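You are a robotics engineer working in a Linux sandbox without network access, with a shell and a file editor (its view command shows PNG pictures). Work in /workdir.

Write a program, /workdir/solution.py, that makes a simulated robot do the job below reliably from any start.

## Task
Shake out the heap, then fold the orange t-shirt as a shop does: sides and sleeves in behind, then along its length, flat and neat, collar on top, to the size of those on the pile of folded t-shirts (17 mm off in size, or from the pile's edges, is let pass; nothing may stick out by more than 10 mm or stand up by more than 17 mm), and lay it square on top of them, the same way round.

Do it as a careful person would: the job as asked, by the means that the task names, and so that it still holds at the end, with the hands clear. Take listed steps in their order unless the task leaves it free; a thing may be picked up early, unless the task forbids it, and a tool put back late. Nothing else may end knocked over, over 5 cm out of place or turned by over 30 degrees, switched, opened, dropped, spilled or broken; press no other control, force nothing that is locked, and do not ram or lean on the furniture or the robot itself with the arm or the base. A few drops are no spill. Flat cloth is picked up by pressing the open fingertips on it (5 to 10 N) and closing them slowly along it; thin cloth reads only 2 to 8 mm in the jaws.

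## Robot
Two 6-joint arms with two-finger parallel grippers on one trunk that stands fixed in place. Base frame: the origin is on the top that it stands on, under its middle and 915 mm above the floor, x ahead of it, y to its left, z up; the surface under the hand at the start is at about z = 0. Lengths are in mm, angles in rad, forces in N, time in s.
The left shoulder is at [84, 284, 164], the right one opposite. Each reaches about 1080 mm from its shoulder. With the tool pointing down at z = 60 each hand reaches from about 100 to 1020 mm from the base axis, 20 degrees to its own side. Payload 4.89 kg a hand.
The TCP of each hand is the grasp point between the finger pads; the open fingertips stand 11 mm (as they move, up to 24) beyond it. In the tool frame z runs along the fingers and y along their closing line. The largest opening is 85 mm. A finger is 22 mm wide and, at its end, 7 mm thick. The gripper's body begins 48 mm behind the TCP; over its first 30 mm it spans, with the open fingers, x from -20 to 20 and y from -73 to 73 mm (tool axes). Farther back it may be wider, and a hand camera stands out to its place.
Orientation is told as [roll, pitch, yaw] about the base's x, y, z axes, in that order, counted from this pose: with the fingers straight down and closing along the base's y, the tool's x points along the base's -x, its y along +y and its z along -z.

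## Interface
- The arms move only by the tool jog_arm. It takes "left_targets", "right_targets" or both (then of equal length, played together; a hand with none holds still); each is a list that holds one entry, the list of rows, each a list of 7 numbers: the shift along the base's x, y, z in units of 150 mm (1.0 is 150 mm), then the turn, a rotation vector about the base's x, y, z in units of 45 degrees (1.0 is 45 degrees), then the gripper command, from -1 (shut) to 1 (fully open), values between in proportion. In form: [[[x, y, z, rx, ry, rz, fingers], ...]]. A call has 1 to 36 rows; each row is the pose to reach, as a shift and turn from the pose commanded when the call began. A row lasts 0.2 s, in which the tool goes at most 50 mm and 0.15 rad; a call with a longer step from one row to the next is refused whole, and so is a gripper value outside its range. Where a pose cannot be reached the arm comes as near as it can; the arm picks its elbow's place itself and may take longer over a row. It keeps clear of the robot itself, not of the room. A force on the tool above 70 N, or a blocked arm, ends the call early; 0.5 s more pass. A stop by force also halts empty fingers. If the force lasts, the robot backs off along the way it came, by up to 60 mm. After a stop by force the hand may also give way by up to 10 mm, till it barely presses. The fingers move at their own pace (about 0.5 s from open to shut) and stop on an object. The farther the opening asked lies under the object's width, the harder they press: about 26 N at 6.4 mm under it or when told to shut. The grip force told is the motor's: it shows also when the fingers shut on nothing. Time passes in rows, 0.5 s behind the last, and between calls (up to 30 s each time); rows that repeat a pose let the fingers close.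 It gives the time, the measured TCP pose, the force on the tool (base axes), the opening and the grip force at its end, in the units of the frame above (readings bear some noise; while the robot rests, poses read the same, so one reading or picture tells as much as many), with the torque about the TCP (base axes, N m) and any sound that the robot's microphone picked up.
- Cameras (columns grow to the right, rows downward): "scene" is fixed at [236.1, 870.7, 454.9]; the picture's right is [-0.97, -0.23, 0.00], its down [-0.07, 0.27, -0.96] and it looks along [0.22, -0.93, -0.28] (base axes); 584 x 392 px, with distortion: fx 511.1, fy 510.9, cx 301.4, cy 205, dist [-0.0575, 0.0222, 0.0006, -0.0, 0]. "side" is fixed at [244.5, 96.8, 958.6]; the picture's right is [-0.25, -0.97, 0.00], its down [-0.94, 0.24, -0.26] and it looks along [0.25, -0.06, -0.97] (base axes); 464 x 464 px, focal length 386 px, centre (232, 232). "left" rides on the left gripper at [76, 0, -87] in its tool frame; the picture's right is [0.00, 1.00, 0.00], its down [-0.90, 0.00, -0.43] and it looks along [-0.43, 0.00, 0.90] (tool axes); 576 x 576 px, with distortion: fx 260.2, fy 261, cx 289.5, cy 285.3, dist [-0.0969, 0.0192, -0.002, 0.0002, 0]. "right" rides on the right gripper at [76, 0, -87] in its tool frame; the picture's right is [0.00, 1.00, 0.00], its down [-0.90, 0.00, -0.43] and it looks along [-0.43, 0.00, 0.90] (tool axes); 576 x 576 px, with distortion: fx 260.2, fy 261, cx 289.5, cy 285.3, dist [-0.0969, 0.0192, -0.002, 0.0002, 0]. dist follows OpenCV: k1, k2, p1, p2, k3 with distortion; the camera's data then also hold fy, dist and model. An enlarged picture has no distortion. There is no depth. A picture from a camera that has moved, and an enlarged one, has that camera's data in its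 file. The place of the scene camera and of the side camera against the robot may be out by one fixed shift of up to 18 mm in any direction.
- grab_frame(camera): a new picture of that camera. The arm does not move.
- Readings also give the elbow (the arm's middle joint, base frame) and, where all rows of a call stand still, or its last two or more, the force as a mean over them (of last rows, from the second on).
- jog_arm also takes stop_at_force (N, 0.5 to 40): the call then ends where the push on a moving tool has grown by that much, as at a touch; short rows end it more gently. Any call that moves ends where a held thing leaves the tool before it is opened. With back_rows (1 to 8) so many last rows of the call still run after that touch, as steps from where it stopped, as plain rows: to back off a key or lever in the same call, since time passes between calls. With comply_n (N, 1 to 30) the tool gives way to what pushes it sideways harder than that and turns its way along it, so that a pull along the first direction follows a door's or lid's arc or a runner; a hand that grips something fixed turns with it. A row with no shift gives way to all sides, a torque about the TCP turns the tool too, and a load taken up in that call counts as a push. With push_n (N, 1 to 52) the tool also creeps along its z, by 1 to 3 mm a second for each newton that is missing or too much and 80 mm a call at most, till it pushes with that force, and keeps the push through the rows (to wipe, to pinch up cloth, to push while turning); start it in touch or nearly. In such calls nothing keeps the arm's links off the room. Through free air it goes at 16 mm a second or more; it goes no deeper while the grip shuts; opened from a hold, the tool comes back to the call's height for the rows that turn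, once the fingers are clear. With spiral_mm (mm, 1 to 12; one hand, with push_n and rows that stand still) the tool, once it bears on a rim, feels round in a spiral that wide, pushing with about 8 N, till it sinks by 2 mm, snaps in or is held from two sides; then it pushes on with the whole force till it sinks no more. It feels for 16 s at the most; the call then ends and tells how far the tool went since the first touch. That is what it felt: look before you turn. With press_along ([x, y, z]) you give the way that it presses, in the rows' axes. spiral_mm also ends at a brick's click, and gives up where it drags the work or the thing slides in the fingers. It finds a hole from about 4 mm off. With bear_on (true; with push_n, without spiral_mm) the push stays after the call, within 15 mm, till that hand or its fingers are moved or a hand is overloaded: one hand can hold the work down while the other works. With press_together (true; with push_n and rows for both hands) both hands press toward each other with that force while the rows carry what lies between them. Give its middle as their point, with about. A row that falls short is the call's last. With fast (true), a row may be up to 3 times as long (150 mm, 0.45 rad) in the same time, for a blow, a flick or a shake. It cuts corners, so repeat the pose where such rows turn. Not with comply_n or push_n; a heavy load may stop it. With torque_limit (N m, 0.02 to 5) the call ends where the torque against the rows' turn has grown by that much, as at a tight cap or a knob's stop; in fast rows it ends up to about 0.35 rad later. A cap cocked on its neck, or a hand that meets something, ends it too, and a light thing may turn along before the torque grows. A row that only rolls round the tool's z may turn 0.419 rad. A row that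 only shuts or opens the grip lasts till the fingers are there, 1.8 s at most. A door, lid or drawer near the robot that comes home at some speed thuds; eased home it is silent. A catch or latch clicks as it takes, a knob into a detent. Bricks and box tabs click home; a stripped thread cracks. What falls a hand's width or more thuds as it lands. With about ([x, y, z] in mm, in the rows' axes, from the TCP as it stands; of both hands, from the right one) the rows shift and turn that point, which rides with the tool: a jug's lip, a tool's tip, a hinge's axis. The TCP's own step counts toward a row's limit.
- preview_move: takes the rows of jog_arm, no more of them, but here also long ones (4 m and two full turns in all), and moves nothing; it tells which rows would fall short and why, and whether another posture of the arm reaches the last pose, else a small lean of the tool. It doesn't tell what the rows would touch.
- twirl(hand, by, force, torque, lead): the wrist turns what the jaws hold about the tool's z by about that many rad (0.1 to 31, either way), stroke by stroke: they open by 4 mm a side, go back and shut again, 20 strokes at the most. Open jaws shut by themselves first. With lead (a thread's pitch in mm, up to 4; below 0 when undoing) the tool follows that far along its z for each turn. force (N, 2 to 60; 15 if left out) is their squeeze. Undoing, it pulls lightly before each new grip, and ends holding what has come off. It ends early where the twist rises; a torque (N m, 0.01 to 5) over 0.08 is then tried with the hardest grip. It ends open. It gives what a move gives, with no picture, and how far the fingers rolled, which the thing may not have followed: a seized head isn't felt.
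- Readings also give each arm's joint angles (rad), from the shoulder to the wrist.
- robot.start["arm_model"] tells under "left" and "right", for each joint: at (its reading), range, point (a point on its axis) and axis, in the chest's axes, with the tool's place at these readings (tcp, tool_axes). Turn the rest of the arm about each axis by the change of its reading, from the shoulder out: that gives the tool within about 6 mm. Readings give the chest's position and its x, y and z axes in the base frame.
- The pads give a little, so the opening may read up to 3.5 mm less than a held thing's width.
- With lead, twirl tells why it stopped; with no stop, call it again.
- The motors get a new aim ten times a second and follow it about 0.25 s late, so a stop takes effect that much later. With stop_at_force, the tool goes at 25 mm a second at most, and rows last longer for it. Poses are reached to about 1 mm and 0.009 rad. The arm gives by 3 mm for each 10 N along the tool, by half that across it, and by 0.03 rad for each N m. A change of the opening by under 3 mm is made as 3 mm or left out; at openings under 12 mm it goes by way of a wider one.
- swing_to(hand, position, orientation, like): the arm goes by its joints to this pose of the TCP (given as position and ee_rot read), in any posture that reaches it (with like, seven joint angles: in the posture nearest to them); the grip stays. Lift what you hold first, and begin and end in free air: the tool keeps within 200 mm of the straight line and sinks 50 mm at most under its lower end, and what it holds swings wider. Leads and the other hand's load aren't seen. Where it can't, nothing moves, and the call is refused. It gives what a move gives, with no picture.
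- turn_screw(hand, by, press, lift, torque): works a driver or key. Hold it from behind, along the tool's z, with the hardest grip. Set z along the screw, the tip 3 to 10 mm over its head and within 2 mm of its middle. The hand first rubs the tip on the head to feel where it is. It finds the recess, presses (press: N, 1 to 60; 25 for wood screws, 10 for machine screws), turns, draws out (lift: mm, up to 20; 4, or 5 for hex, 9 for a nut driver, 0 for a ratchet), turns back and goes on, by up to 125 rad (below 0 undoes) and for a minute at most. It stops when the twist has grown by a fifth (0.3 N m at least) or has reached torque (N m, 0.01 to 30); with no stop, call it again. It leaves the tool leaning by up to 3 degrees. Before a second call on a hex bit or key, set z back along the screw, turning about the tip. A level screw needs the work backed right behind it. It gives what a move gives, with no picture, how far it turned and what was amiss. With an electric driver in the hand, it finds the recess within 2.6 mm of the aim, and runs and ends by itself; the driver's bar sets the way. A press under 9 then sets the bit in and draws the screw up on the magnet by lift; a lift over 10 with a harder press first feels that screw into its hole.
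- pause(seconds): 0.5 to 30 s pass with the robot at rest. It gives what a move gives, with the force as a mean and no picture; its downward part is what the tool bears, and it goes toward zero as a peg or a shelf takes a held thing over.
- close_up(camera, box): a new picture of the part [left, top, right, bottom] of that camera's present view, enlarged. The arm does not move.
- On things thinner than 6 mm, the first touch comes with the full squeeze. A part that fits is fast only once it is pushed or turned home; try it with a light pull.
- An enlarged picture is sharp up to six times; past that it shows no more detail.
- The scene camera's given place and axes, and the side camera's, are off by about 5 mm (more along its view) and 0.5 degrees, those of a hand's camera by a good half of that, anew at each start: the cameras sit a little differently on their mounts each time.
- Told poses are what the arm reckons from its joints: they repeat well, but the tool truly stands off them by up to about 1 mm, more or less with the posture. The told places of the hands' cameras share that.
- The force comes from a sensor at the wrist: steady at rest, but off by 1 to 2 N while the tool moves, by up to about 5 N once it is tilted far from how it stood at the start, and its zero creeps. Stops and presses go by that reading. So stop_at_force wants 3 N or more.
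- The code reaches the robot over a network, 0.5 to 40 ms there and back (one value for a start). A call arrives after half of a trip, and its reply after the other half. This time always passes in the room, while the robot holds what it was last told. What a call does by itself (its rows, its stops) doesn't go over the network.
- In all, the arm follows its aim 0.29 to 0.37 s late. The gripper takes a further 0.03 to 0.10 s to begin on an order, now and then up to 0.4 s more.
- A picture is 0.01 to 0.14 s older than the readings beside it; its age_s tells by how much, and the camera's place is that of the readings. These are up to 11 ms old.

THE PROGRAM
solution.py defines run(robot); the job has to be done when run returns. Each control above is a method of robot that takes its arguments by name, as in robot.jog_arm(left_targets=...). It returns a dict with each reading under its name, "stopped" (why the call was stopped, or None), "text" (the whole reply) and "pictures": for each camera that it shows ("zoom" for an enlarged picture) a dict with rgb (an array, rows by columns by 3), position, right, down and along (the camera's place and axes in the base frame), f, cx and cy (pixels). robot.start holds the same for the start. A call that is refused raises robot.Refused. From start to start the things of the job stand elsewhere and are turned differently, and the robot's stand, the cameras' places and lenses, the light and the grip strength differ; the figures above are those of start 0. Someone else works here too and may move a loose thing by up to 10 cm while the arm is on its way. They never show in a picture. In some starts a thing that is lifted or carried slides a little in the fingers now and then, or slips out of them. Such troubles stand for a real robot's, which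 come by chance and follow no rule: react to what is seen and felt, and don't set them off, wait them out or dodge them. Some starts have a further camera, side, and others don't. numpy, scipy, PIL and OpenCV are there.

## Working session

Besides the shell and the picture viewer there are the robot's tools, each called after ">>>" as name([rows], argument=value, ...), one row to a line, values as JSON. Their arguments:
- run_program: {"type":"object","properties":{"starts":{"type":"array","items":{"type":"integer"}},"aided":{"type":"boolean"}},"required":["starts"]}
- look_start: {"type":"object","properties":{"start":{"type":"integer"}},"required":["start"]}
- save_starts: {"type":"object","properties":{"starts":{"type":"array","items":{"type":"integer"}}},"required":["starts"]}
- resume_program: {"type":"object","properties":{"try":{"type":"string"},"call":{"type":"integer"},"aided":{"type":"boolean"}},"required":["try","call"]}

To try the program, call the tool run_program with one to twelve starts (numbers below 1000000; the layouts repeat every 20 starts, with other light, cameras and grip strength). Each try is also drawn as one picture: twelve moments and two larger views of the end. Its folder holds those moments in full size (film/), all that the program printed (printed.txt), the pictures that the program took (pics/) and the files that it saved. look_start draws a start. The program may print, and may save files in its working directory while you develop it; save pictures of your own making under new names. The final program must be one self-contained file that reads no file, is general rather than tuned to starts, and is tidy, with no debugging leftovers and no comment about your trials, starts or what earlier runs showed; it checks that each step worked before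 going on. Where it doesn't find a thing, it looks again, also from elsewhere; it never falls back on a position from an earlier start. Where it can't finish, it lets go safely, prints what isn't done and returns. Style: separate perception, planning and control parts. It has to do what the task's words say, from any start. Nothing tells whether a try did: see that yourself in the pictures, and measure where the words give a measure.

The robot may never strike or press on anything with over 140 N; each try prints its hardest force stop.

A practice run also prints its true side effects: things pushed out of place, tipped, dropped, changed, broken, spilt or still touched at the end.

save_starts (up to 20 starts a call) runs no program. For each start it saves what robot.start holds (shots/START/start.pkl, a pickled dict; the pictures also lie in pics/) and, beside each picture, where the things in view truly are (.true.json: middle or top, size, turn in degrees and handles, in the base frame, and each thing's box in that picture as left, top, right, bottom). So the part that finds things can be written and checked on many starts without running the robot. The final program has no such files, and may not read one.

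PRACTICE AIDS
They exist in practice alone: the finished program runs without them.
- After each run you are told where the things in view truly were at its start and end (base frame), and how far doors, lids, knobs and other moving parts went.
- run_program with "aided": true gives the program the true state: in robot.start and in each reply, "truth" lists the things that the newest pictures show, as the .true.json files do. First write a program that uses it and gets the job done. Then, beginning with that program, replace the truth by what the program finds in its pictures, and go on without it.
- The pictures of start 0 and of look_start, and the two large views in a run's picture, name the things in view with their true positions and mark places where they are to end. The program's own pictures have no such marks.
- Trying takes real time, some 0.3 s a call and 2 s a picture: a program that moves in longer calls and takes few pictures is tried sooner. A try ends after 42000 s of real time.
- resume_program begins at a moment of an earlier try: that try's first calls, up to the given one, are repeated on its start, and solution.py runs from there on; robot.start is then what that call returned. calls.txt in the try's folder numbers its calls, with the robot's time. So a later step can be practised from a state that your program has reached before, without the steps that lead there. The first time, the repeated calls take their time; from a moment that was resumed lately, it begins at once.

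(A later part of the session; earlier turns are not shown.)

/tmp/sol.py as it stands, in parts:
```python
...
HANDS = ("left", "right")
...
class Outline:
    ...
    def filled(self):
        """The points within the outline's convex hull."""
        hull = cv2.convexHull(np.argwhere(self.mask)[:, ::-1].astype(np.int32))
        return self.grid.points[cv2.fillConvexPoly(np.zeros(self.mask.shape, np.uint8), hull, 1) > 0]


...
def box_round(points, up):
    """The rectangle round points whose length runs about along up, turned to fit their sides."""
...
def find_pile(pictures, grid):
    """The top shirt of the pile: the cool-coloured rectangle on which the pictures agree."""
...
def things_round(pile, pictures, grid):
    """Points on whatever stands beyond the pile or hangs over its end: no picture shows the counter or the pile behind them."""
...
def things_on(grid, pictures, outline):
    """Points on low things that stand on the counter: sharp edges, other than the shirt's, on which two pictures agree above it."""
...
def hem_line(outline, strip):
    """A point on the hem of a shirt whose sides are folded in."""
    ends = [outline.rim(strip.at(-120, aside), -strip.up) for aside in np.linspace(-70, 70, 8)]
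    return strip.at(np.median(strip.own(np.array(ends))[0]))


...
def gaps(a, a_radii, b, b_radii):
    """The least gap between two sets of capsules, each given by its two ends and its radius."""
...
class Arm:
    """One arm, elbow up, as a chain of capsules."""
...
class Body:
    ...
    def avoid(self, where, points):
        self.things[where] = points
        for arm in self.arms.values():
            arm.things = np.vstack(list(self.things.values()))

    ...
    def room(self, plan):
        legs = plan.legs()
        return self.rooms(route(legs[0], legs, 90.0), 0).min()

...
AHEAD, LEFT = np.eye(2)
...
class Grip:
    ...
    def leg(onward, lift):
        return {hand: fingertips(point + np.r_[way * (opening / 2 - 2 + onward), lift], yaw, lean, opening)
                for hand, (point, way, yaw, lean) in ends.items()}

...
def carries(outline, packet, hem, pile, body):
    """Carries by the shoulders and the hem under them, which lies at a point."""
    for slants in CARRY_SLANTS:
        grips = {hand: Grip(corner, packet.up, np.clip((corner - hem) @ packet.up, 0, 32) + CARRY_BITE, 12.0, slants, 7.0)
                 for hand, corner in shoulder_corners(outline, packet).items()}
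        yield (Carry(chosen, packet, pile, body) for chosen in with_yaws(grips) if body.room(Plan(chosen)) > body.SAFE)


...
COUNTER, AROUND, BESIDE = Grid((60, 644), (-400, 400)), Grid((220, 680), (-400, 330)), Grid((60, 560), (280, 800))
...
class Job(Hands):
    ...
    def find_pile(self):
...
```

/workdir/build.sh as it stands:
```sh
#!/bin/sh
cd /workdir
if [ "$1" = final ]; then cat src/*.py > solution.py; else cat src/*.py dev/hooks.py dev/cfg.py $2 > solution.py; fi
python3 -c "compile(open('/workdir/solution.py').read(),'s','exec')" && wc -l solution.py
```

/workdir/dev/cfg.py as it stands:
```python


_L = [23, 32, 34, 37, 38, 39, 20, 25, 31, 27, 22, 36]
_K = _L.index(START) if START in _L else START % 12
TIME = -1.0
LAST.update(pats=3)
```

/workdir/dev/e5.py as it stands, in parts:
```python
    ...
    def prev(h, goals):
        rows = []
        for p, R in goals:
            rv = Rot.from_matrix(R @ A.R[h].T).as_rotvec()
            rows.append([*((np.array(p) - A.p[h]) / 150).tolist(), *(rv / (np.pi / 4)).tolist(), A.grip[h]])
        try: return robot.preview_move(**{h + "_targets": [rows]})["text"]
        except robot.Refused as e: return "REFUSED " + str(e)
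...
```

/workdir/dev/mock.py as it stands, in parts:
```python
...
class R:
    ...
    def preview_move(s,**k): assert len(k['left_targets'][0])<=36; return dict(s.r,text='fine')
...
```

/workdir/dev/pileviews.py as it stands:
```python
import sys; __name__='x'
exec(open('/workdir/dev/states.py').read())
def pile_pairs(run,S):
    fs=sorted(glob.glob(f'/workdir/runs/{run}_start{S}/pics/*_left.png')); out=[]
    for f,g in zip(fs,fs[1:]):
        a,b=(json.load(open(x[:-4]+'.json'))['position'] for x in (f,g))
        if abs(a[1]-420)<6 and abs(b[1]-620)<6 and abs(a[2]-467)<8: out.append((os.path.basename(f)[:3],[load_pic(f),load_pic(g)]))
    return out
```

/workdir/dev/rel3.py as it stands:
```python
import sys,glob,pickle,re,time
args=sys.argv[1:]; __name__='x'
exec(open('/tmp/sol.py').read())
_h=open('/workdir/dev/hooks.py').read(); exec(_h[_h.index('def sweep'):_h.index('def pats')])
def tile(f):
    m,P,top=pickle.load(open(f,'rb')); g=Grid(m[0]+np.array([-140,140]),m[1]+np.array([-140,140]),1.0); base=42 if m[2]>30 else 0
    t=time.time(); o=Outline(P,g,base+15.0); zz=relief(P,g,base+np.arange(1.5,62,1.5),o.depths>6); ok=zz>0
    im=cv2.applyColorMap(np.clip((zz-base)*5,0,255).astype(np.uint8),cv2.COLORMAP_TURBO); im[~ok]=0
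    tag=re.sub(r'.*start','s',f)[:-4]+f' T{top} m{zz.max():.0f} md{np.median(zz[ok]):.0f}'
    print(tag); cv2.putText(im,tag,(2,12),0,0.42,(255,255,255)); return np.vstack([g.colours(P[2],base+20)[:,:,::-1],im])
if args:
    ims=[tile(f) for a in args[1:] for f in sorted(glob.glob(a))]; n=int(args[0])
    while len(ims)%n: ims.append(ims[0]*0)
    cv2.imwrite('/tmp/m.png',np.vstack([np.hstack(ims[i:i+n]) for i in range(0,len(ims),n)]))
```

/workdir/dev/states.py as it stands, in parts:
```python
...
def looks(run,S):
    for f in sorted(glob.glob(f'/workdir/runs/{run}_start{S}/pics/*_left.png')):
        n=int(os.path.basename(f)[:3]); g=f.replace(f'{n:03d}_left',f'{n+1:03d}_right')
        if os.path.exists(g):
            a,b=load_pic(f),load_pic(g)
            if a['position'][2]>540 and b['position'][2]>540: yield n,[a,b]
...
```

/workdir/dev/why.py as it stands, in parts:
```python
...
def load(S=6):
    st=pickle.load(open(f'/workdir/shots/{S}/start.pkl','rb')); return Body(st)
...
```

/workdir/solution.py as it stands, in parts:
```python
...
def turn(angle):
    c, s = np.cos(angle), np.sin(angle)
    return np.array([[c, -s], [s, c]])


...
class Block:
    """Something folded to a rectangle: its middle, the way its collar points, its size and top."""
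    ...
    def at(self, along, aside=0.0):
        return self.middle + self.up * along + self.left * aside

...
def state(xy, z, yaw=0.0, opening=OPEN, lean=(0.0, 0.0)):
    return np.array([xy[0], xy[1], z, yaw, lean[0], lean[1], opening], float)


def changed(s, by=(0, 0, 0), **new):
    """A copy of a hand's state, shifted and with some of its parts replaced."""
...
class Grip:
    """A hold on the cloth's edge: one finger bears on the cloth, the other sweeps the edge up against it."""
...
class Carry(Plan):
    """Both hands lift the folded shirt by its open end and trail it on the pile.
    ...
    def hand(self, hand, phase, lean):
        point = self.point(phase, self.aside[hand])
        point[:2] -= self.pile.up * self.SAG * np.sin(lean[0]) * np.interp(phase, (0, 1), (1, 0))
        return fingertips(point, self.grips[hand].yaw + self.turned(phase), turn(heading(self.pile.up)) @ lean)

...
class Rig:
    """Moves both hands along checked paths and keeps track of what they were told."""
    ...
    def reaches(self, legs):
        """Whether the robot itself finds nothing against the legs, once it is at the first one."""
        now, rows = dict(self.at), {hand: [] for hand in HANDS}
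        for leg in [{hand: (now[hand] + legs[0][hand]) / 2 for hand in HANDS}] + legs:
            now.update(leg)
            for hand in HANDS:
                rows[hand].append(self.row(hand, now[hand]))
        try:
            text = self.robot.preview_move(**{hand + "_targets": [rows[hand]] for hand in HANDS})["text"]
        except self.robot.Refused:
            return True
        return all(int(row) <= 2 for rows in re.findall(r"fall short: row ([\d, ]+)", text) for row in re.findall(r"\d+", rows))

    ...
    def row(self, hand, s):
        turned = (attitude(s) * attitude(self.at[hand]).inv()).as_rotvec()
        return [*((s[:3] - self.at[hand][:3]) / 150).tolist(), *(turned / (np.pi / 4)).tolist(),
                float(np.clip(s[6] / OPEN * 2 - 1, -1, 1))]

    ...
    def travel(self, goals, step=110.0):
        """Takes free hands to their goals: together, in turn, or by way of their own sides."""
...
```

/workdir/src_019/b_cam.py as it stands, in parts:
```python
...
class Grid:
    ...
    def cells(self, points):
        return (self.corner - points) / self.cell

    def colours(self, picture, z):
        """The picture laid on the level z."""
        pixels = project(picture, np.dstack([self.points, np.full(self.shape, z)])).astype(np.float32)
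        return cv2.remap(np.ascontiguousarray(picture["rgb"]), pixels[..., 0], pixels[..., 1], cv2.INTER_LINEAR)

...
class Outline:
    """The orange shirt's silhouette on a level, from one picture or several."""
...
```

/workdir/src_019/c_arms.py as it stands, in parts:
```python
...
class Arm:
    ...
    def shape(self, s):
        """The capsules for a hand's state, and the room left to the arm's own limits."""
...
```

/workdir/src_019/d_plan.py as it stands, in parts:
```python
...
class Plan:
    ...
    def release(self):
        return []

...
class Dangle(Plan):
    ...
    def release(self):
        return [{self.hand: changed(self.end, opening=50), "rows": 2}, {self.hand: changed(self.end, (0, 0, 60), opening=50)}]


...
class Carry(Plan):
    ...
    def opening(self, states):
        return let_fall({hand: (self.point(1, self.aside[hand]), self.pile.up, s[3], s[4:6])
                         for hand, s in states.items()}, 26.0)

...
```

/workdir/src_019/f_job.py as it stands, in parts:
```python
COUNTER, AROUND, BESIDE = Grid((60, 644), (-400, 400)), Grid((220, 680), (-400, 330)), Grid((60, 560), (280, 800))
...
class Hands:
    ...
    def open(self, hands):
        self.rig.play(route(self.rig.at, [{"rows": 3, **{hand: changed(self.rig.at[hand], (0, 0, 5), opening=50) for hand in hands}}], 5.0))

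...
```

View /tmp/m.png

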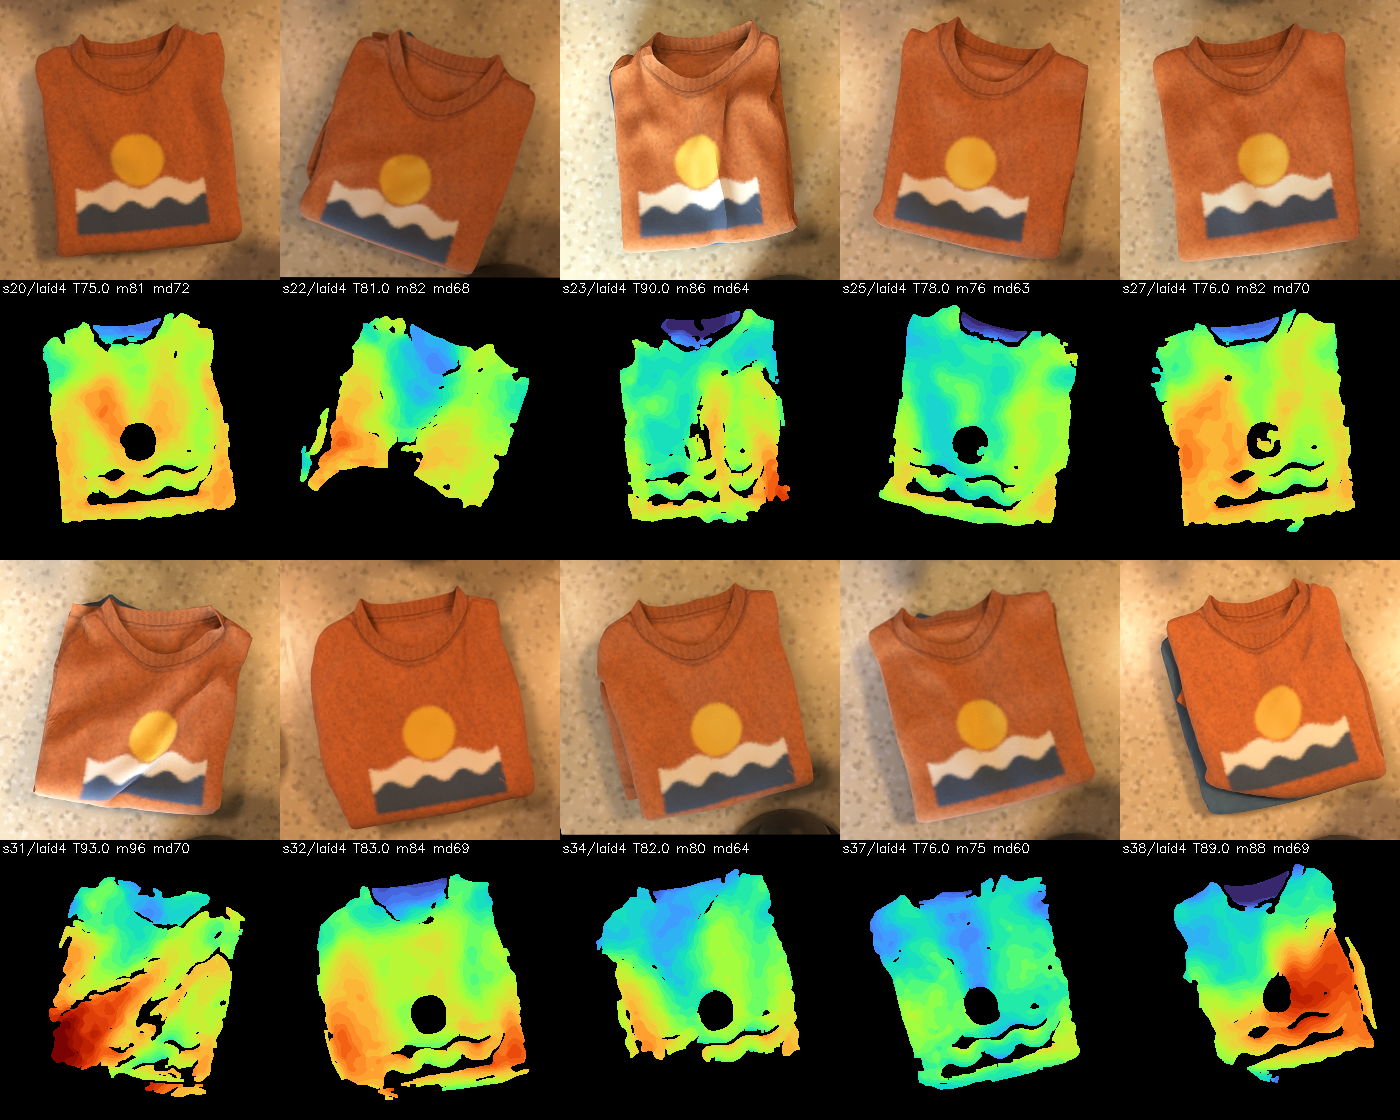

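```bash
cd /workdir && python3 dev/rel3.py 8 'runs/019_start*/patted*.pkl' | tr '\n' ';'; cp /tmp/m.png /tmp/m1.png; python3 - <<'E'
exec(open('/workdir/dev/pileviews.py').read())
ims=[]
for S in (37,32):
    n,P=pile_pairs('019',S)[-1]
    for p in P:
        o=Outline([p],BESIDE,52.0)
        im=cv2.resize(BESIDE.colours(p,52.0)[:,:,::-1],None,fx=2.15,fy=2.15,interpolation=cv2.INTER_CUBIC)
        for q in o.edge: cv2.circle(im,tuple(np.rint(2.15*BESIDE.cells(q)[::-1]+.5).astype(int).tolist()),1,(255,255,255),-1)
        ims.append(im[100:,:560].copy())
a=np.hstack(ims); b=cv2.imread('/tmp/m1.png'); a=cv2.resize(a,(b.shape[1],int(a.shape[0]*b.shape[1]/a.shape[1])))
cv2.imwrite('/tmp/m.png',cv2.resize(np.vstack([a,b]),None,fx=0.8,fy=0.8,interpolation=cv2.INTER_AREA))
E
```

```text
s20/patted5 T71.0 m78 md68;s22/patted5 T75.0 m76 md68;s23/patted5 T80.0 m72 md62;s27/patted5 T73.0 m104 md70;s32/patted5 T75.0 m81 md70;s34/patted5 T78.0 m76 md63;s37/patted5 T71.0 m69 md58;s38/patted5 T83.0 m82 md66;
```

View /tmp/m.png

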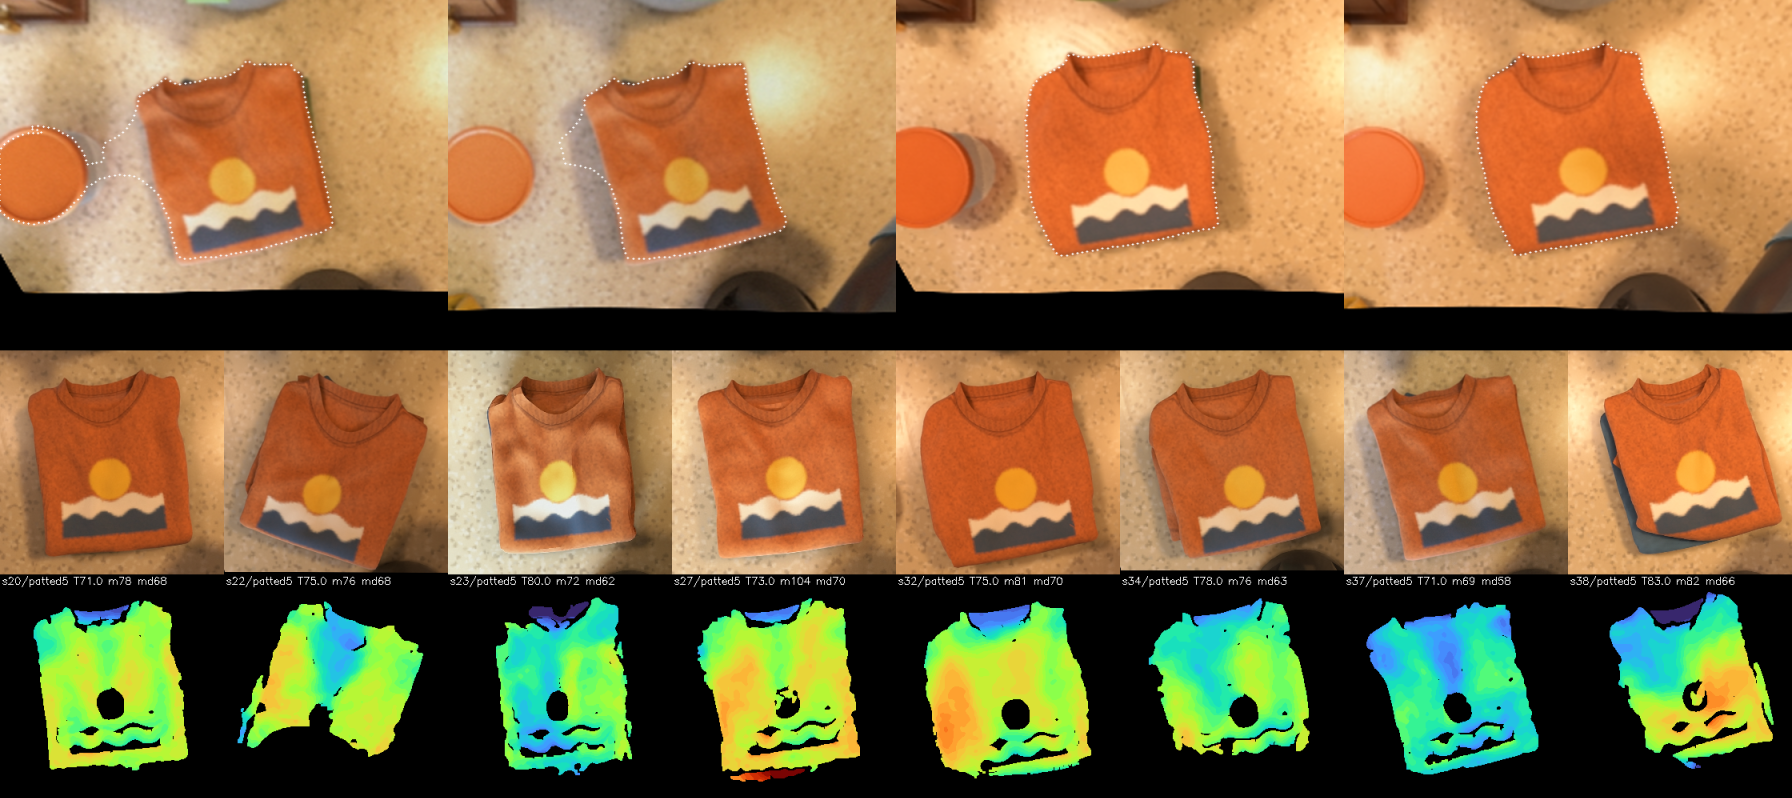

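```bash
cd /workdir && for s in 36 39; do echo "== $s"; grep -A30 'packet ' runs/019_start$s/log.txt | grep -v truth | cut -c1-260; done; for s in 20 22 23 25 27 31 32 34 37 38; do echo "$s $(grep -E '^pile' runs/019_start$s/log.txt | tail -1 | cut -c1-40) $(grep -A1 leans runs/019_start$s/log.txt | tr -d '\n' | tr -s ' ') $(grep -c 'preview refuses' runs/019_start$s/log.txt)"; done
```

```text
== 36
  v8 s36 v8 packet 184 x 217 r3 d15
    scan packet 1
pile [275. 532.] 24.0 186 233 32.0 [([275.0, 532.0, 31.0], 23.0, 0), ([279.0, 527.0, 10.0], 21.0, 0)]
    !! 97 preview None  left hand would fall short: row 17 (row 17: the arm would meet the other arm; short by 17.0 mm and 0.209 rad; another posture of the arm reaches the last pose) right hand would fall short: row 16 (row 16: the arm would meet the other ar
    preview refuses
    !! 98 preview None  left hand would fall short: row 17 (row 17: the arm would meet the other arm; short by 17.0 mm and 0.209 rad; another posture of the arm reaches the last pose) right hand would fall short: row 16 (row 16: the arm would meet the other ar
    preview refuses
    !! 99 preview None  left hand would fall short: row 17 (row 17: the arm would meet the other arm; short by 17.0 mm and 0.209 rad; another posture of the arm reaches the last pose) right hand would fall short: row 16 (row 16: the arm would meet the other ar
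    preview refuses
    no plan
SETBACK the arms cannot reach the shirt
END
== 39
  v16 s39 v16 packet 181 x 221 r1 d18
    scan packet 1
pile [291. 526.] -24.3 185 228 36.0 [([294.0, 524.0, 31.0], -25.0, 0), ([292.0, 524.0, 10.0], -27.0, 0)]
    no plan
SETBACK the arms cannot reach the shirt
END
20 pile [299. 514.] 5.7 185 226 40.0 [([299  leans [[-29, -3, -7, 17], [-40, -4, -42, 13], [-17, -2, -13, 10], [0, 0, -1, 11]] hang 172 open [54, 54] (0.14, 0.22) room 23 {'left': -91, 'right': 89} 0
22 pile [271. 518.] -19.9 185 226 36.0 [([2  leans [[-27, 10, -25, 15], [-38, 14, -48, 18], [-16, 6, -27, 10], [15, 7, -11, 4]] hang 174 open [42, 42] (0.14, 0.22) room 17 {'left': -90, 'right': 90} 0
23 pile [286. 521.] 6.6 184 227 32.0 [([285  leans [[-28, -3, -20, 21], [-40, -5, -36, 13], [-23, -3, -19, 15], [0, 0, -1, 11]] hang 172 open [42, 46] (0.14, 0.22) room 21 {'left': -86, 'right': 94} 0
25 pile [299. 498.] -10.0 185 227 32.0 [([3  leans [[-28, 5, -26, 16], [-40, 7, -39, 13], [-17, 3, -22, 10], [15, -14, -5, 7]] hang 170 open [48, 49] (0.14, 0.22) room 19 {'left': -93, 'right': 87} 0
27 pile [304. 506.] 4.9 185 227 40.0 [([305  leans [[-29, -2, -13, 16], [-40, -3, -35, 9], [-17, -1, -18, 10], [0, 0, 5, 6]] hang 172 open [51, 60] (0.14, 0.22) room 20 {'left': -92, 'right': 88} 0
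31 pile [283. 504.] -10.0 186 227 36.0 [([2  leans [[-23, 4, -26, 16], [-45, 8, -44, 14], [-17, 3, -22, 10], [17, -3, -5, 7]] hang 172 open [42, 42] (0.14, 0.22) room 24 {'left': -92, 'right': 88} 0
32 pile [303. 536.] 9.5 185 230 36.0 [([304  leans [[-28, -5, -9, 22], [-40, -7, -31, 12], [-23, -4, -8, 16], [0, 0, 3, 18]] hang 175 open [42, 42] (0.14, 0.22) room 20 {'left': -91, 'right': 89} 0
34 pile [256. 519.] 9.0 187 231 32.0 [([259  leans [[-23, -4, -26, 19], [-59, 8, -42, 11], [-23, -4, -20, 14], [0, 0, -7, 10]] hang 172 open [42, 54] (0.14, 0.22) room 16 {'left': -90, 'right': -90} 2
37 pile [283. 529.] 11.3 191 235 20.0 [([28  leans [[-28, -6, -16, 20], [-46, -3, -38, 16], [-22, -4, -15, 15], [0, 0, 3, 12]] hang 175 open [42, 44] (0.14, 0.22) room 19 {'left': -93, 'right': 87} 0
38 pile [288. 511.] 13.5 185 226 32.0 [([28  leans [[-28, -7, -10, 15], [-47, 0, -37, 9], [-22, -5, -21, 13], [0, 0, -3, 11]] hang 169 open [63, 64] (0.14, 0.22) room 17 {'left': -91, 'right': 89} 0
```

```bash
cd /workdir && grep -n -i -A3 'preview' runs/019_start36/calls.txt | tail -12 | cut -c1-900; grep '!!' runs/019_start34/log.txt | cut -c1-420; grep '!!' runs/017_start28/log.txt | cut -c1-420 | tail -3; ls dev; python3 - <<'E'
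import pickle,json
st=pickle.load(open('/workdir/shots/6/start.pkl','rb')); print(json.dumps(st['arm_model']))
E
```

```text
67-67 106.6 s jog_arm
--
74:74 115.3 s preview_move
75-75 117.2 s jog_arm
76-76 118.1 s jog_arm
77-77 119.6 s jog_arm
--
97:97 146.4 s preview_move
98:98 149.9 s preview_move
99:99 153.9 s preview_move
100-100 156.1 s jog_arm
101-101 157.8 s jog_arm
    !! 6 jog_arm 7.2 stopped in row 7 (left hand): the force on the tool changed by as much as was asked; the commanded pose now lies on the row's line, as far along as th
    !! 125 jog_arm 215.0 stopped in row 4 (right hand): the force on the tool changed by as much as was asked; the commanded pose now lies on the row's line, as far along as t
    !! 156 preview None  left hand would fall short: row 19 (row 19: the arm would meet the other arm; short by 3.0 mm and 0.017 rad; another posture of the arm reaches the last pose)
    !! 157 preview None  left hand would fall short: row 19 (row 19: the arm would meet the other arm; short by 3.0 mm and 0.017 rad; another posture of the arm reaches the last pose)
    !! 187 jog_arm 296.3 stopped in row 5 (left hand): the force on the tool changed by as much as was asked; the commanded pose now lies on the row's line, as far along as th
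    !! 194 jog_arm 304.5 stopped in row 5 (left hand): the force on the tool changed by as much as was asked; the commanded pose now lies on the row's line, as far along as th
    !! 201 jog_arm 312.4 stopped in row 5 (left hand): the force on the tool changed by as much as was asked; the commanded pose now lies on the row's line, as far along as th
    !! 425 jog_arm 696.4 stopped in row 4 (right hand): the force on the tool changed by as much as was asked; the commanded pose now lies on the row's line, as far along as t
    !! 456 jog_arm 743.5 stopped in row 18 (right hand): the arm was blocked (forearm on the other arm); the commanded pose is now the measured one
    !! 459 jog_arm 747.0 stopped in row 3 (left hand): the arm was blocked (upper arm on the other arm); the commanded pose is now the measured one
body.py
carry_search.py
cfg.py
dataset.py
e1.py
e2.py
e3.py
e4.py
e5.py
e6.py
ed.py
feas.py
foldstat.py
hooks.py
kin.py
lib0.py
match.py
mock.py
mont.py
orth.py
ov.sh
pileviews.py
rel3.py
relief.py
scans.py
sidestat.py
smoke.py
states.py
vm.py
why.py
{"left": {"at": [-0.0733, -0.22759, 0.0, 1.71479, 1.48737, 1.57307, -0.07243], "range": [[-2.96706, 2.96706], [-1.65806, 1.95477], [0.0, 0.0], [0.03491, 2.86234], [-1.15192, 4.76475], [-2.96706, 2.96706], [-3.05433, 3.05433]], "point": [[60.0, 420.0, 0.0], [70.1, 282.4, 0.0], [70.1, 282.4, 0.0], [-35.1, 406.0, 414.1], [354.5, 434.6, 446.8], [363.8, 307.9, 446.8], [463.5, 315.5, 346.8]], "axis": [[0.0, 0.0, -1.0], [-0.0732, 0.9973, 0.0], [0.0, 0.0, 0.0], [-0.0732, 0.9973, 0.0], [0.0732, -0.9973, 0.0], [0.9973, 0.0732, 0.0001], [0.0001, -0.0023, 1.0]], "slides": [false, false, false, false, false, false, false], "tcp": [463.5, 315.8, 204.7], "tool_axes": [[-1.0, -0.0008, 0.0001], [-0.0008, 1.0, 0.0023], [-0.0001, 0.0023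, -1.0]]}, "right": {"at": [0.00803, 0.25656, 0.0, 1.47027, 1.72683, 1.57708, 0.00785], "range": [[-2.96706, 2.96706], [-1.65806, 1.95477], [0.0, 0.0], [0.03491, 2.86234], [-1.15192, 4.76475], [-2.96706, 2.96706], [-3.05433, 3.05433]], "point": [[60.0, -420.0, 0.0], [58.9, -282.0, 0.0], [58.9, -282.0, 0.0], [167.8, -412.1, 411.1], [555.0, -409.0, 350.2], [554.0, -282.0, 350.2], [654.0, -281.8, 250.2]], "axis": [[0.0, 0.0, 1.0], [-0.0081, 1.0, 0.0], [0.0, 0.0, 0.0], [-0.0081, 1.0, 0.0], [0.0081, -1.0, 0.0], [-1.0, -0.0081, 0.0002], [-0.0001, -0.0062, -1.0]], "slides": [false, false, false, false, false, false, false], "tcp": [654.0, -282.7, 108.1], "tool_axes": [[-1.0, -0.0002, 0.0001], [-0.0002, 1.0, -0.0062], [-0.0001, -0.0062, -1.0]]}}
```

```bash
cd /workdir && cat src/*.py > /tmp/sol.py && cat > dev/replan.py <<'E'
exec(open('/workdir/dev/pileviews.py').read())
import re
def setup(run,S):
    body=load(S%20); PP=pile_pairs(run,S); n,P=PP[1]; pile=find_pile(P,BESIDE); pile.top=42.0
    body.avoid('b',things_round(pile,P,BESIDE)); LL=[(k,p) for k,p in looks(run,S) if k<int(n)]
    o0=Outline(LL[0][1],COUNTER); body.avoid('c',things_on(AROUND,LL[0][1],o0))
    os_=Outline(LL[-2][1],COUNTER,6.0); strip=box_round(os_.points,-AHEAD); hem=hem_line(os_,strip)
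    o=Outline(LL[-1][1],COUNTER,13.0); packet=box_round(o.filled(),-strip.up)
    return body,o,packet,hem,pile
def pairs(body,leg):
    P={h:body.arms[h].shape(leg[h])[0] for h in HANDS}
    return np.array([[gaps(P['left'][a:a+1],Arm.RADII[a:a+1],P['right'][b:b+1],Arm.RADII[b:b+1]) for b in range(11)] for a in range(11)])
def low(G,n=3): return [(tuple(map(int,np.unravel_index(k,G.shape))),round(G.ravel()[k])) for k in np.argsort(G.ravel())[:n]]
E
python3 - <<'E'
exec(open('/workdir/dev/replan.py').read())
for S in (36,34,39,23,32):
    body,o,packet,hem,pile=setup('019',S)
    for g in list(carries(o,packet,hem,pile,body))[:1]:
        for p in list(g)[:2]:
            legs=p.legs(); print(S,round(body.room(p)),why(body,p),{h:round(np.degrees(x.yaw)) for h,x in p.grips.items()})
            if S!=39:
              for r in range(14,20): print('   row',r,np.degrees(np.r_[legs[r-2]['left'][4:6],legs[r-2]['right'][4:6]]).round(),low(pairs(body,legs[r-2])))
            break
E
```

```text
36 23 (23, 'right things row 26/28 [380. 486.  87.] yaw 114') {'left': -89, 'right': 91}
   row 14 [-31. -14. -22.  22.] [((2, 8), 65), ((2, 6), 85), ((1, 10), 90)]
   row 15 [-37. -16. -25.  14.] [((2, 8), 45), ((2, 10), 64), ((1, 10), 66)]
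   row 16 [-47.  -8. -30.  12.] [((2, 8), 34), ((1, 10), 41), ((2, 10), 46)]
   row 17 [-31. -14. -25.  14.] [((2, 8), 33), ((1, 10), 40), ((2, 10), 47)]
   row 18 [-26. -12. -20.  16.] [((2, 8), 47), ((1, 8), 57), ((1, 10), 57)]
   row 19 [-21.  -9. -20.  16.] [((1, 8), 65), ((2, 8), 67), ((1, 10), 78)]
34 21 (21, 'left things row 1/28 [556. 120.  24.] yaw -90') {'left': -90, 'right': 90}
   row 14 [-34.  -5. -25.  13.] [((2, 8), 62), ((1, 10), 70), ((2, 10), 72)]
   row 15 [-46.  -1. -38.  17.] [((2, 8), 50), ((2, 10), 59), ((1, 10), 59)]
   row 16 [-59.   8. -42.  11.] [((1, 10), 35), ((6, 7), 37), ((6, 6), 39)]
   row 17 [-52.  -2. -37.  12.] [((2, 8), 39), ((1, 10), 42), ((2, 10), 49)]
   row 18 [-34.  -5. -31.  13.] [((1, 10), 40), ((2, 8), 44), ((2, 10), 49)]
   row 19 [-23.  -4. -25.  13.] [((1, 10), 45), ((2, 8), 49), ((1, 8), 50)]
39 8 (8, 'left things row 26/28 [395. 573.  88.] yaw -114') {'left': -88, 'right': 92}
23 21 (21, 'right things row 1/28 [567. -25.  23.] yaw 94') {'left': -86, 'right': 94}
   row 14 [-34.  -4. -31.  19.] [((2, 8), 92), ((1, 10), 101), ((6, 7), 102)]
   row 15 [-40.  -5. -37.  19.] [((2, 8), 71), ((1, 10), 78), ((2, 10), 80)]
   row 16 [-46.  -5. -36.  13.] [((1, 10), 45), ((2, 8), 45), ((2, 9), 48)]
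   row 17 [-34.  -4. -30.  14.] [((1, 10), 53), ((2, 8), 57), ((2, 10), 62)]
   row 18 [-28.  -3. -25.  14.] [((1, 10), 66), ((2, 8), 67), ((6, 7), 70)]
   row 19 [-23.  -3. -25.  14.] [((6, 7), 79), ((1, 8), 79), ((6, 6), 82)]
32 20 (20, 'left things row 1/28 [561. 125.  24.] yaw -91') {'left': -91, 'right': 89}
   row 14 [-34.  -6. -21.  20.] [((2, 8), 85), ((2, 6), 93), ((2, 5), 99)]
   row 15 [-40.  -7. -26.  19.] [((2, 8), 63), ((2, 9), 84), ((2, 6), 84)]
   row 16 [-40.  -7. -31.  12.] [((2, 8), 45), ((1, 10), 50), ((2, 10), 54)]
   row 17 [-34.  -6. -25.  13.] [((2, 8), 58), ((1, 10), 64), ((2, 10), 71)]
   row 18 [-28.  -5. -20.  14.] [((2, 8), 70), ((1, 8), 80), ((1, 10), 80)]
   row 19 [-23.  -4. -14.  15.] [((2, 6), 79), ((2, 8), 80), ((1, 8), 81)]
```

```bash
cd /workdir && cat > dev/e7.py <<'E'


def run(robot):
    import pickle
    rig = Rig(robot); body = rig.body; rng = np.random.default_rng(int(robot.start["left_position"][0])); out = []
    rig.travel({"left": state((330, 430), 300, -1.57, 0), "right": state((400, 150), 300, 1.57, 0)})
    rig.travel({"left": state((300, 590), 260, -1.57, 0, (-0.3, 0)), "right": state((340, 380), 260, 1.57, 0, (-0.2, 0.25))})
    def G(leg):
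        S = {h: body.arms[h].shape(leg[h]) for h in HANDS}
        return S, gaps(S["left"][0], Arm.RADII, S["right"][0], Arm.RADII), min(S[h][1] for h in HANDS)
    while len(out) < 900:
        c = Carry.__new__(Carry); a = np.radians(rng.uniform(-27, 27))
        c.pile = Block(np.array([rng.uniform(250, 330), rng.uniform(495, 620)]), turn(a)[:, 0], 189, 229, 42)
        c.packet = Block(np.array([470, 45.]), AHEAD, 188, 222); c.spin = a; c.hang = rng.uniform(160, 185); c.aside = dict(left=80., right=-80.)
        c.places = np.array([c.packet.at(-111), c.pile.middle + [30, -170], c.pile.at(5), c.pile.at(-111)])
        c.grips = {h: Grip(AHEAD, AHEAD) for h in HANDS}; c.grips["left"].yaw = -np.pi / 2; c.grips["right"].yaw = np.pi / 2 * (1 if len(out) < 750 else -1)
        ph = rng.choice([-0.3, 0, 0, 0.125, 0.125, 0.25, 0.375, 0.5, 0.75, 1, 1]); e = np.interp(ph, (-2, 0, 1), (0, -0.75, 0))
        leg = {h: c.hand(h, ph, np.array([e, 0.2 * (h == "right")]) + rng.uniform(-0.5, 0.5, 2)) for h in HANDS}
        S, g, room = G(leg)
        if room < 8 or not 0 < g < 55: continue
        before = {"left": leg["left"], "right": changed(leg["right"], (50, -70, 20))}
        if G(before)[1] < 60 or G(before)[2] < 5: continue
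        mid = {h: (rig.at[h] + before[h]) / 2 for h in HANDS}
        try: text = robot.preview_move(**{h + "_targets": [[rig.row(h, l[h]) for l in (mid, before, leg)]] for h in HANDS})["text"]
        except robot.Refused as r: text = "REFUSED " + str(r)
        out.append((leg, before, text))
    pickle.dump(out, open("previews.pkl", "wb"))
E
cat src/*.py dev/e7.py > solution.py
```

```text
(no output)
```

>>> run_program(starts=[6], aided=true)

```text
start 6: the program ran to its end; ended at 32 s after 902 calls; force stops 0; side effects: none; picture: runs/020_start6/film.png
truly, at the start (base frame, mm): orange t-shirt middle [332.0, 80.0, 35.0], its own corners (two of the hem, then the upper outer ends) [[288.0, 87.0, 1.0], [338.0, 107.0, 2.0], [448.0, 89.0, 1.0], [292.0, 22.0, 1.0]], the middle of its top edge [362.0, 79.0, 56.0], 18% lying open; ramekin middle [559.0, -247.0, 23.0], turned -75.0 degrees; sealed box of foil sheets middle [765.0, -100.0, 45.0], turned -76.0 degrees; salad spinner crank middle [580.0, 375.0, 69.0], turned to -0.0 degrees (shut 0.0, open 360.0); salad spinner lid middle [578.0, 530.0, 148.0], turned to -0.0 degrees (shut 0.0, open 100.0); salad spinner basket middle [580.0, 530.0, 63.0], turned to 0.0 degrees (shut 0.0, open 90.0); salad spinner middle [580.0, 522.0, 70.0], turned -90.0 degrees; nutcracker lever middle [838.0, 363.0, 245.0], turned to 85.0 degrees (shut 0.0, open 85.0); walnut middle [677.0, 279.0, 14.0], turned -73.0 degrees; folded blue t-shirt middle [270.0, 503.0, 31.0], turned -89.0 degrees; walnut middle [687.0, 206.0, 14.0], turned -50.0 degrees; walnut middle [658.0, 144.0, 14.0], turned -5.0 degrees; folded green t-shirt middle [272.0, 498.0, 10.0], turned -91.0 degrees
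truly, at the end (base frame, mm): orange t-shirt middle [332.0, 80.0, 35.0], its own corners (two of the hem, then the upper outer ends) [[288.0, 87.0, 1.0], [338.0, 107.0, 2.0], [448.0, 89.0, 1.0], [292.0, 22.0, 1.0]], the middle of its top edge [362.0, 79.0, 56.0], 18% lying open; folded blue t-shirt middle [270.0, 503.0, 31.0], turned -89.0 degrees; lid middle [265.0, 760.0, 56.0], turned -90.0 degrees; folded green t-shirt middle [272.0, 498.0, 10.0], turned -91.0 degrees; hand coffee mill crank middle [465.0, 810.0, 169.0], turned to 0.0 degrees (shut 0.0, open 360.0); snap lid tub middle [265.0, 760.0, 29.0], turned -90.0 degrees; salad spinner lid middle [578.0, 530.0, 148.0], turned to -0.0 degrees (shut 0.0, open 100.0); salad spinner crank middle [580.0, 375.0, 69.0], turned to -0.0 degrees (shut 0.0, open 360.0); salad spinner middle [580.0, 522.0, 70.0], turned -90.0 degrees; salad spinner basket middle [580.0, 530.0, 63.0], turned to 0.0 degrees (shut 0.0, open 90.0); lid middle [280.0, 910.0, 119.0], turned -90.0 degrees; hand coffee mill grounds drawer middle [502.0, 810.0, 35.0], slid to 0.0 (shut 0.0, open 75.0); preserving jar middle [280.0, 910.0, 62.0], turned -90.0 degrees; hand coffee mill middle [530.0, 810.0, 74.0], turned -90.0 degrees; yellow napkin middle [57.0, 837.0, 24.0], its own corners [[101.0, 943.0, 5.0], [47.0, 858.0, 1.0], [43.0, 768.0, 1.0], [93.0, 845.0, 33.0]], 14% lying open; walnut middle [677.0, 279.0, 14.0], turned -73.0 degrees
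truly, parts that move: salad spinner crank turns from 0 (shut) to 360 (open) degrees: -0 at the start, -0 to -0 on the way, -0 at the end; salad spinner lid turns from 0 (shut) to 100 (open) degrees: -0 at the start, -0 to -0 on the way, -0 at the end; salad spinner basket turns from 0 (shut) to 90 (open) degrees: 0 at the start, 0 to 0 on the way, 0 at the end; nutcracker lever turns from 0 (shut) to 85 (open) degrees: 85 at the start, 85 to 85 on the way, 85 at the end; hand coffee mill grounds drawer slides from 0 (shut) to 75 (open) mm: 0 at the start, 0 to 0 on the way, 0 at the end; hand coffee mill crank turns from 0 (shut) to 360 (open) degrees: 0 at the start, 0 to 0 on the way, 0 at the end
```

```bash
cd /workdir && ./build.sh >/dev/null && python3 - <<'E'
exec(open('/workdir/dev/replan.py').read())
import collections
D=pickle.load(open('/workdir/runs/020_start6/previews.pkl','rb')); body=load(6)
print(len(D)); print(D[0][2][:400])
C=collections.Counter(tuple(sorted(set(re.findall(r'row (\d): ([^;)]*)',t)))) for _,_,t in D); print(C.most_common(12))
R=[]
for leg,before,t in D:
    rows=set(re.findall(r'row (\d): ([^;)]*)',t))
    if any(r!='3' for r,_ in rows) or any('other arm' not in w for _,w in rows): continue
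    R.append((pairs(body,leg),bool(rows),leg,t))
pickle.dump(R,open('/tmp/prev.pkl','wb'))
by=collections.defaultdict(list)
for G,bad,leg,t in R: p,g=low(G,1)[0]; by[p].append((g,bad))
for p,v in sorted(by.items(),key=lambda x:-len(x[1])):
    v=np.array(v); ok=v[v[:,1]==0,0]; no=v[v[:,1]==1,0]
    print(p,len(v),'ok',np.percentile(ok,[0,10,50]).round() if len(ok) else '-','refused',len(no),np.percentile(no,[50,90,100]).round() if len(no) else '-')
E
```

```text
900
every row is in reach
[((), 740), ((('3', 'the arm would meet the other arm'),), 96), ((('2', 'joint 6 at its end (1 is at the shoulder'),), 64)]
(6, 7) 239 ok [ 2. 10. 34.] refused 3 [16. 18. 19.]
(2, 6) 233 ok [ 1. 16. 35.] refused 42 [12. 21. 26.]
(2, 8) 87 ok [ 8. 28. 44.] refused 7 [18. 24. 25.]
(2, 9) 79 ok [24. 31. 45.] refused 12 [24. 26. 26.]
(1, 8) 55 ok [22. 27. 42.] refused 7 [25. 29. 31.]
(1, 9) 53 ok [21. 28. 40.] refused 8 [20. 23. 24.]
(1, 10) 28 ok [33. 35. 42.] refused 7 [27. 29. 30.]
(1, 6) 22 ok [27. 28. 43.] refused 7 [16. 22. 23.]
(7, 9) 19 ok [21. 26. 38.] refused 1 [9. 9. 9.]
(1, 7) 7 ok [25. 29. 36.] refused 1 [23. 23. 23.]
(2, 7) 6 ok [27. 29. 34.] refused 1 [11. 11. 11.]
(6, 9) 4 ok [32. 34. 40.] refused 0 -
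(2, 10) 2 ok [38. 40. 46.] refused 0 -
(7, 7) 1 ok [42. 42. 42.] refused 0 -
(7, 8) 1 ok [46. 46. 46.] refused 0 -
```

```bash
cd /workdir && python3 - <<'E'
exec(open('/workdir/dev/replan.py').read())
for S in (36,34,22,31):
    body,o,packet,hem,pile=setup('019',S)
    p=next(next(carries(o,packet,hem,pile,body))); legs=p.legs(); print(S,len(legs))
    for r in range(15,21):
        L=lambda a,b:{'left':legs[a-2]['left'],'right':legs[b-2]['right']}
        print('   row',r,'same',low(pairs(body,L(r,r)),2),'L ahead',low(pairs(body,L(r,r-1)),2),'R ahead',low(pairs(body,L(r-1,r)),2))
E
```

```text
36 26
   row 15 same [((2, 8), 45), ((2, 10), 64)] L ahead [((2, 8), 64), ((2, 6), 85)] R ahead [((2, 8), 46), ((2, 10), 66)]
   row 16 same [((2, 8), 34), ((1, 10), 41)] L ahead [((6, 7), 62), ((2, 8), 63)] R ahead [((2, 8), 18), ((1, 10), 31)]
   row 17 same [((2, 8), 33), ((1, 10), 40)] L ahead [((2, 8), 19), ((1, 10), 26)] R ahead [((2, 8), 49), ((1, 10), 57)]
   row 18 same [((2, 8), 47), ((1, 8), 57)] L ahead [((2, 8), 34), ((1, 10), 41)] R ahead [((2, 8), 46), ((1, 10), 56)]
   row 19 same [((1, 8), 65), ((2, 8), 67)] L ahead [((2, 8), 47), ((1, 8), 57)] R ahead [((1, 8), 65), ((2, 8), 67)]
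   row 20 same [((1, 8), 71), ((2, 8), 78)] L ahead [((2, 8), 68), ((1, 8), 69)] R ahead [((1, 8), 66), ((2, 8), 75)]
34 26
   row 15 same [((2, 8), 50), ((2, 10), 59)] L ahead [((6, 7), 64), ((2, 8), 67)] R ahead [((2, 8), 45), ((2, 10), 51)]
   row 16 same [((1, 10), 35), ((6, 7), 37)] L ahead [((6, 7), 45), ((5, 7), 49)] R ahead [((1, 10), 28), ((2, 8), 34)]
   row 17 same [((2, 8), 39), ((1, 10), 42)] L ahead [((2, 8), 28), ((1, 10), 30)] R ahead [((6, 7), 36), ((5, 7), 39)]
   row 18 same [((1, 10), 40), ((2, 8), 44)] L ahead [((1, 10), 30), ((2, 8), 35)] R ahead [((2, 8), 50), ((1, 10), 55)]
   row 19 same [((1, 10), 45), ((2, 8), 49)] L ahead [((1, 10), 34), ((2, 8), 43)] R ahead [((2, 8), 52), ((1, 10), 52)]
   row 20 same [((1, 8), 52), ((2, 8), 58)] L ahead [((2, 8), 52), ((1, 10), 53)] R ahead [((1, 8), 46), ((2, 8), 53)]
22 26
   row 15 same [((2, 9), 34), ((6, 7), 47)] L ahead [((6, 7), 26), ((5, 7), 29)] R ahead [((2, 9), 27), ((1, 9), 71)]
   row 16 same [((2, 9), 32), ((6, 7), 39)] L ahead [((2, 9), 18), ((6, 7), 57)] R ahead [((6, 7), 32), ((5, 7), 32)]
   row 17 same [((6, 7), 39), ((6, 6), 40)] L ahead [((2, 9), 34), ((6, 7), 39)] R ahead [((6, 7), 40), ((6, 6), 42)]
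   row 18 same [((2, 9), 46), ((6, 7), 52)] L ahead [((6, 7), 35), ((6, 6), 36)] R ahead [((2, 9), 44), ((6, 7), 56)]
   row 19 same [((6, 7), 51), ((6, 6), 53)] L ahead [((6, 7), 45), ((2, 9), 46)] R ahead [((2, 9), 55), ((6, 7), 57)]
   row 20 same [((6, 7), 49), ((6, 6), 51)] L ahead [((6, 7), 43), ((6, 6), 48)] R ahead [((6, 7), 56), ((6, 6), 56)]
31 26
   row 15 same [((2, 9), 65), ((6, 7), 66)] L ahead [((6, 7), 65), ((6, 6), 68)] R ahead [((2, 9), 67), ((6, 7), 68)]
   row 16 same [((2, 9), 42), ((6, 7), 48)] L ahead [((6, 7), 55), ((5, 7), 60)] R ahead [((2, 9), 46), ((1, 10), 50)]
   row 17 same [((6, 7), 52), ((6, 6), 53)] L ahead [((2, 9), 43), ((1, 10), 46)] R ahead [((6, 7), 48), ((6, 6), 49)]
   row 18 same [((6, 7), 51), ((6, 6), 52)] L ahead [((6, 7), 47), ((6, 6), 49)] R ahead [((6, 7), 55), ((6, 6), 56)]
   row 19 same [((6, 7), 49), ((6, 6), 50)] L ahead [((6, 7), 44), ((6, 6), 47)] R ahead [((6, 7), 55), ((6, 6), 55)]
   row 20 same [((6, 7), 47), ((6, 6), 48)] L ahead [((6, 7), 42), ((5, 7), 46)] R ahead [((6, 7), 53), ((6, 6), 53)]
```

```bash
cd /workdir && python3 - <<'E'
exec(open('/workdir/dev/replan.py').read())
body,o,packet,hem,pile=setup('019',39)
p=next(next(carries(o,packet,hem,pile,body))); print('hang',p.hang,[np.degrees(np.r_[p.path[k]["left"][4:6], p.path[k]["right"][4:6]]).round().astype(int).tolist() for k in (7,11,-1)])
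for k,leg in enumerate([p.path[-1]]+p.release()):
    for h in HANDS:
        P,r=Arm2.shape(body.arms[h],leg[h]); T=body.arms[h].things
        print(k,h,leg[h][:3].round(),{n:round(float(x)) for n,x in zip(NAMES,r) if x<40},[round(gaps(P[a:a+1],Arm.RADII[a:a+1],np.stack([T]*2,1),0.0)) for a in range(6,11)])
    print('    ',low(pairs(body,leg)))
print('left rooms over lean (along rows, aside cols)')
for a in np.arange(-0.2,0.91,0.1):
    row=[]
    for b in np.arange(-0.7,0.71,0.1):
        s=p.hand('left',1.0,np.array([a,b])); rs=[Arm2.shape(body.arms['left'],q)[1] for q in [s]+[l['left'] for l in p.opening({'left':s})[::2]]]
        m=np.min(rs,0); row.append(f"{min(m):4.0f}{NAMES[int(np.argmin(m))][:2]}")
    print(f'{a:4.1f}',*row)
E
```

```text
hang 172.1871275657273 [[-39, 11, -39, 24], [-16, 7, -24, 17], [-2, -18, -8, 10]]
0 left [385. 578.  76.] {'roll': 17, 'things': 20} [143, 30, 12, 59, 64]
0 right [324. 427.  77.] {'post': 30} [175, 101, 104, 150, 143]
     [((2, 6), 50), ((1, 9), 52), ((2, 5), 53)]
1 left [395. 573.  77.] {'roll': 23, 'things': 13} [138, 20, 5, 48, 42]
1 right [334. 422.  77.] {'post': 35} [172, 98, 97, 145, 136]
     [((2, 6), 60), ((2, 5), 63), ((1, 9), 64)]
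2 left [395. 573.  88.] {'roll': 23, 'things': 8} [148, 22, 0, 51, 37]
2 right [334. 422.  88.] {'post': 35} [181, 99, 95, 147, 131]
     [((2, 6), 61), ((2, 5), 64), ((1, 9), 65)]
3 left [395. 573. 121.] {'roll': 23, 'things': 19} [177, 38, 11, 65, 27]
3 right [334. 422. 121.] {'post': 34} [207, 107, 95, 155, 120]
     [((2, 6), 65), ((2, 5), 69), ((1, 9), 70)]
left rooms over lean (along rows, aside cols)
-0.2  -16th  -13th  -10th   -6th   -4th   -3th   -9th  -11th   -9th   -6th   -4th   -7th   -7th   -5th    1th
-0.1   -8th   -6th   -2th    1th    4th    5th    1th   -1th    1th    3th    1th   -1th   -1th    1th    5th
 0.0    0th    2th    5th    9th    9th    7th    1th   -1th   -0th    2th    5th    6th    6th    6ne   -7ne
 0.1    0ro    4ro    9ro   13ro   13th    6th    0th   -2th   -0th    3th    6th   10th    1ne  -17ne  -31ne
 0.2  -14ro  -11ro   -7ro   -3ro    1ro    6ro    4th    2th    4th    7th   11th    1ne  -22ne  -41ne  -55ne
 0.3  -30ro  -26ro  -23ro  -19ro  -15ro  -11ro   -7ro   -3ro    2ro    7ro    6ne  -20ne  -44ne  -66ne  -81ne
 0.4  -45ro  -42ro  -39ro  -36ro  -33ro  -29ro  -26ro  -22ro  -18ro  -13ro  -11ne  -39ne  -66ne  -91ne -109ne
 0.5  -62ro  -59ro  -57ro  -54ro  -51ro  -48ro  -46ro  -43ro  -40ro  -36ro  -33ro  -55ne  -84ne -114ne -141ne
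 0.6  -79ro  -77ro  -75ro  -73ro  -71ro  -69ro  -67ro  -65ro  -64ro  -62ro  -61ro  -68ne  -96ne -125ne -135ta
 0.7  -97ro  -95ro  -94ro  -93ro  -92ro  -91ro  -90ro  -90ro  -90ro  -91ro  -94ro  -98ro -106ro -123ro -181ro
 0.8 -115ro -114ro -114ro -113ro -113ro -114ro -115ro -116ro -119ro -123ro -130ro -140ro -158ro -196ro -303ro
 0.9 -134ro -134ro -134ro -135ro -136ro -138ro -140ro -144ro -149ro -157ro -167ro -184ro -211ro -261ro -350ro
```

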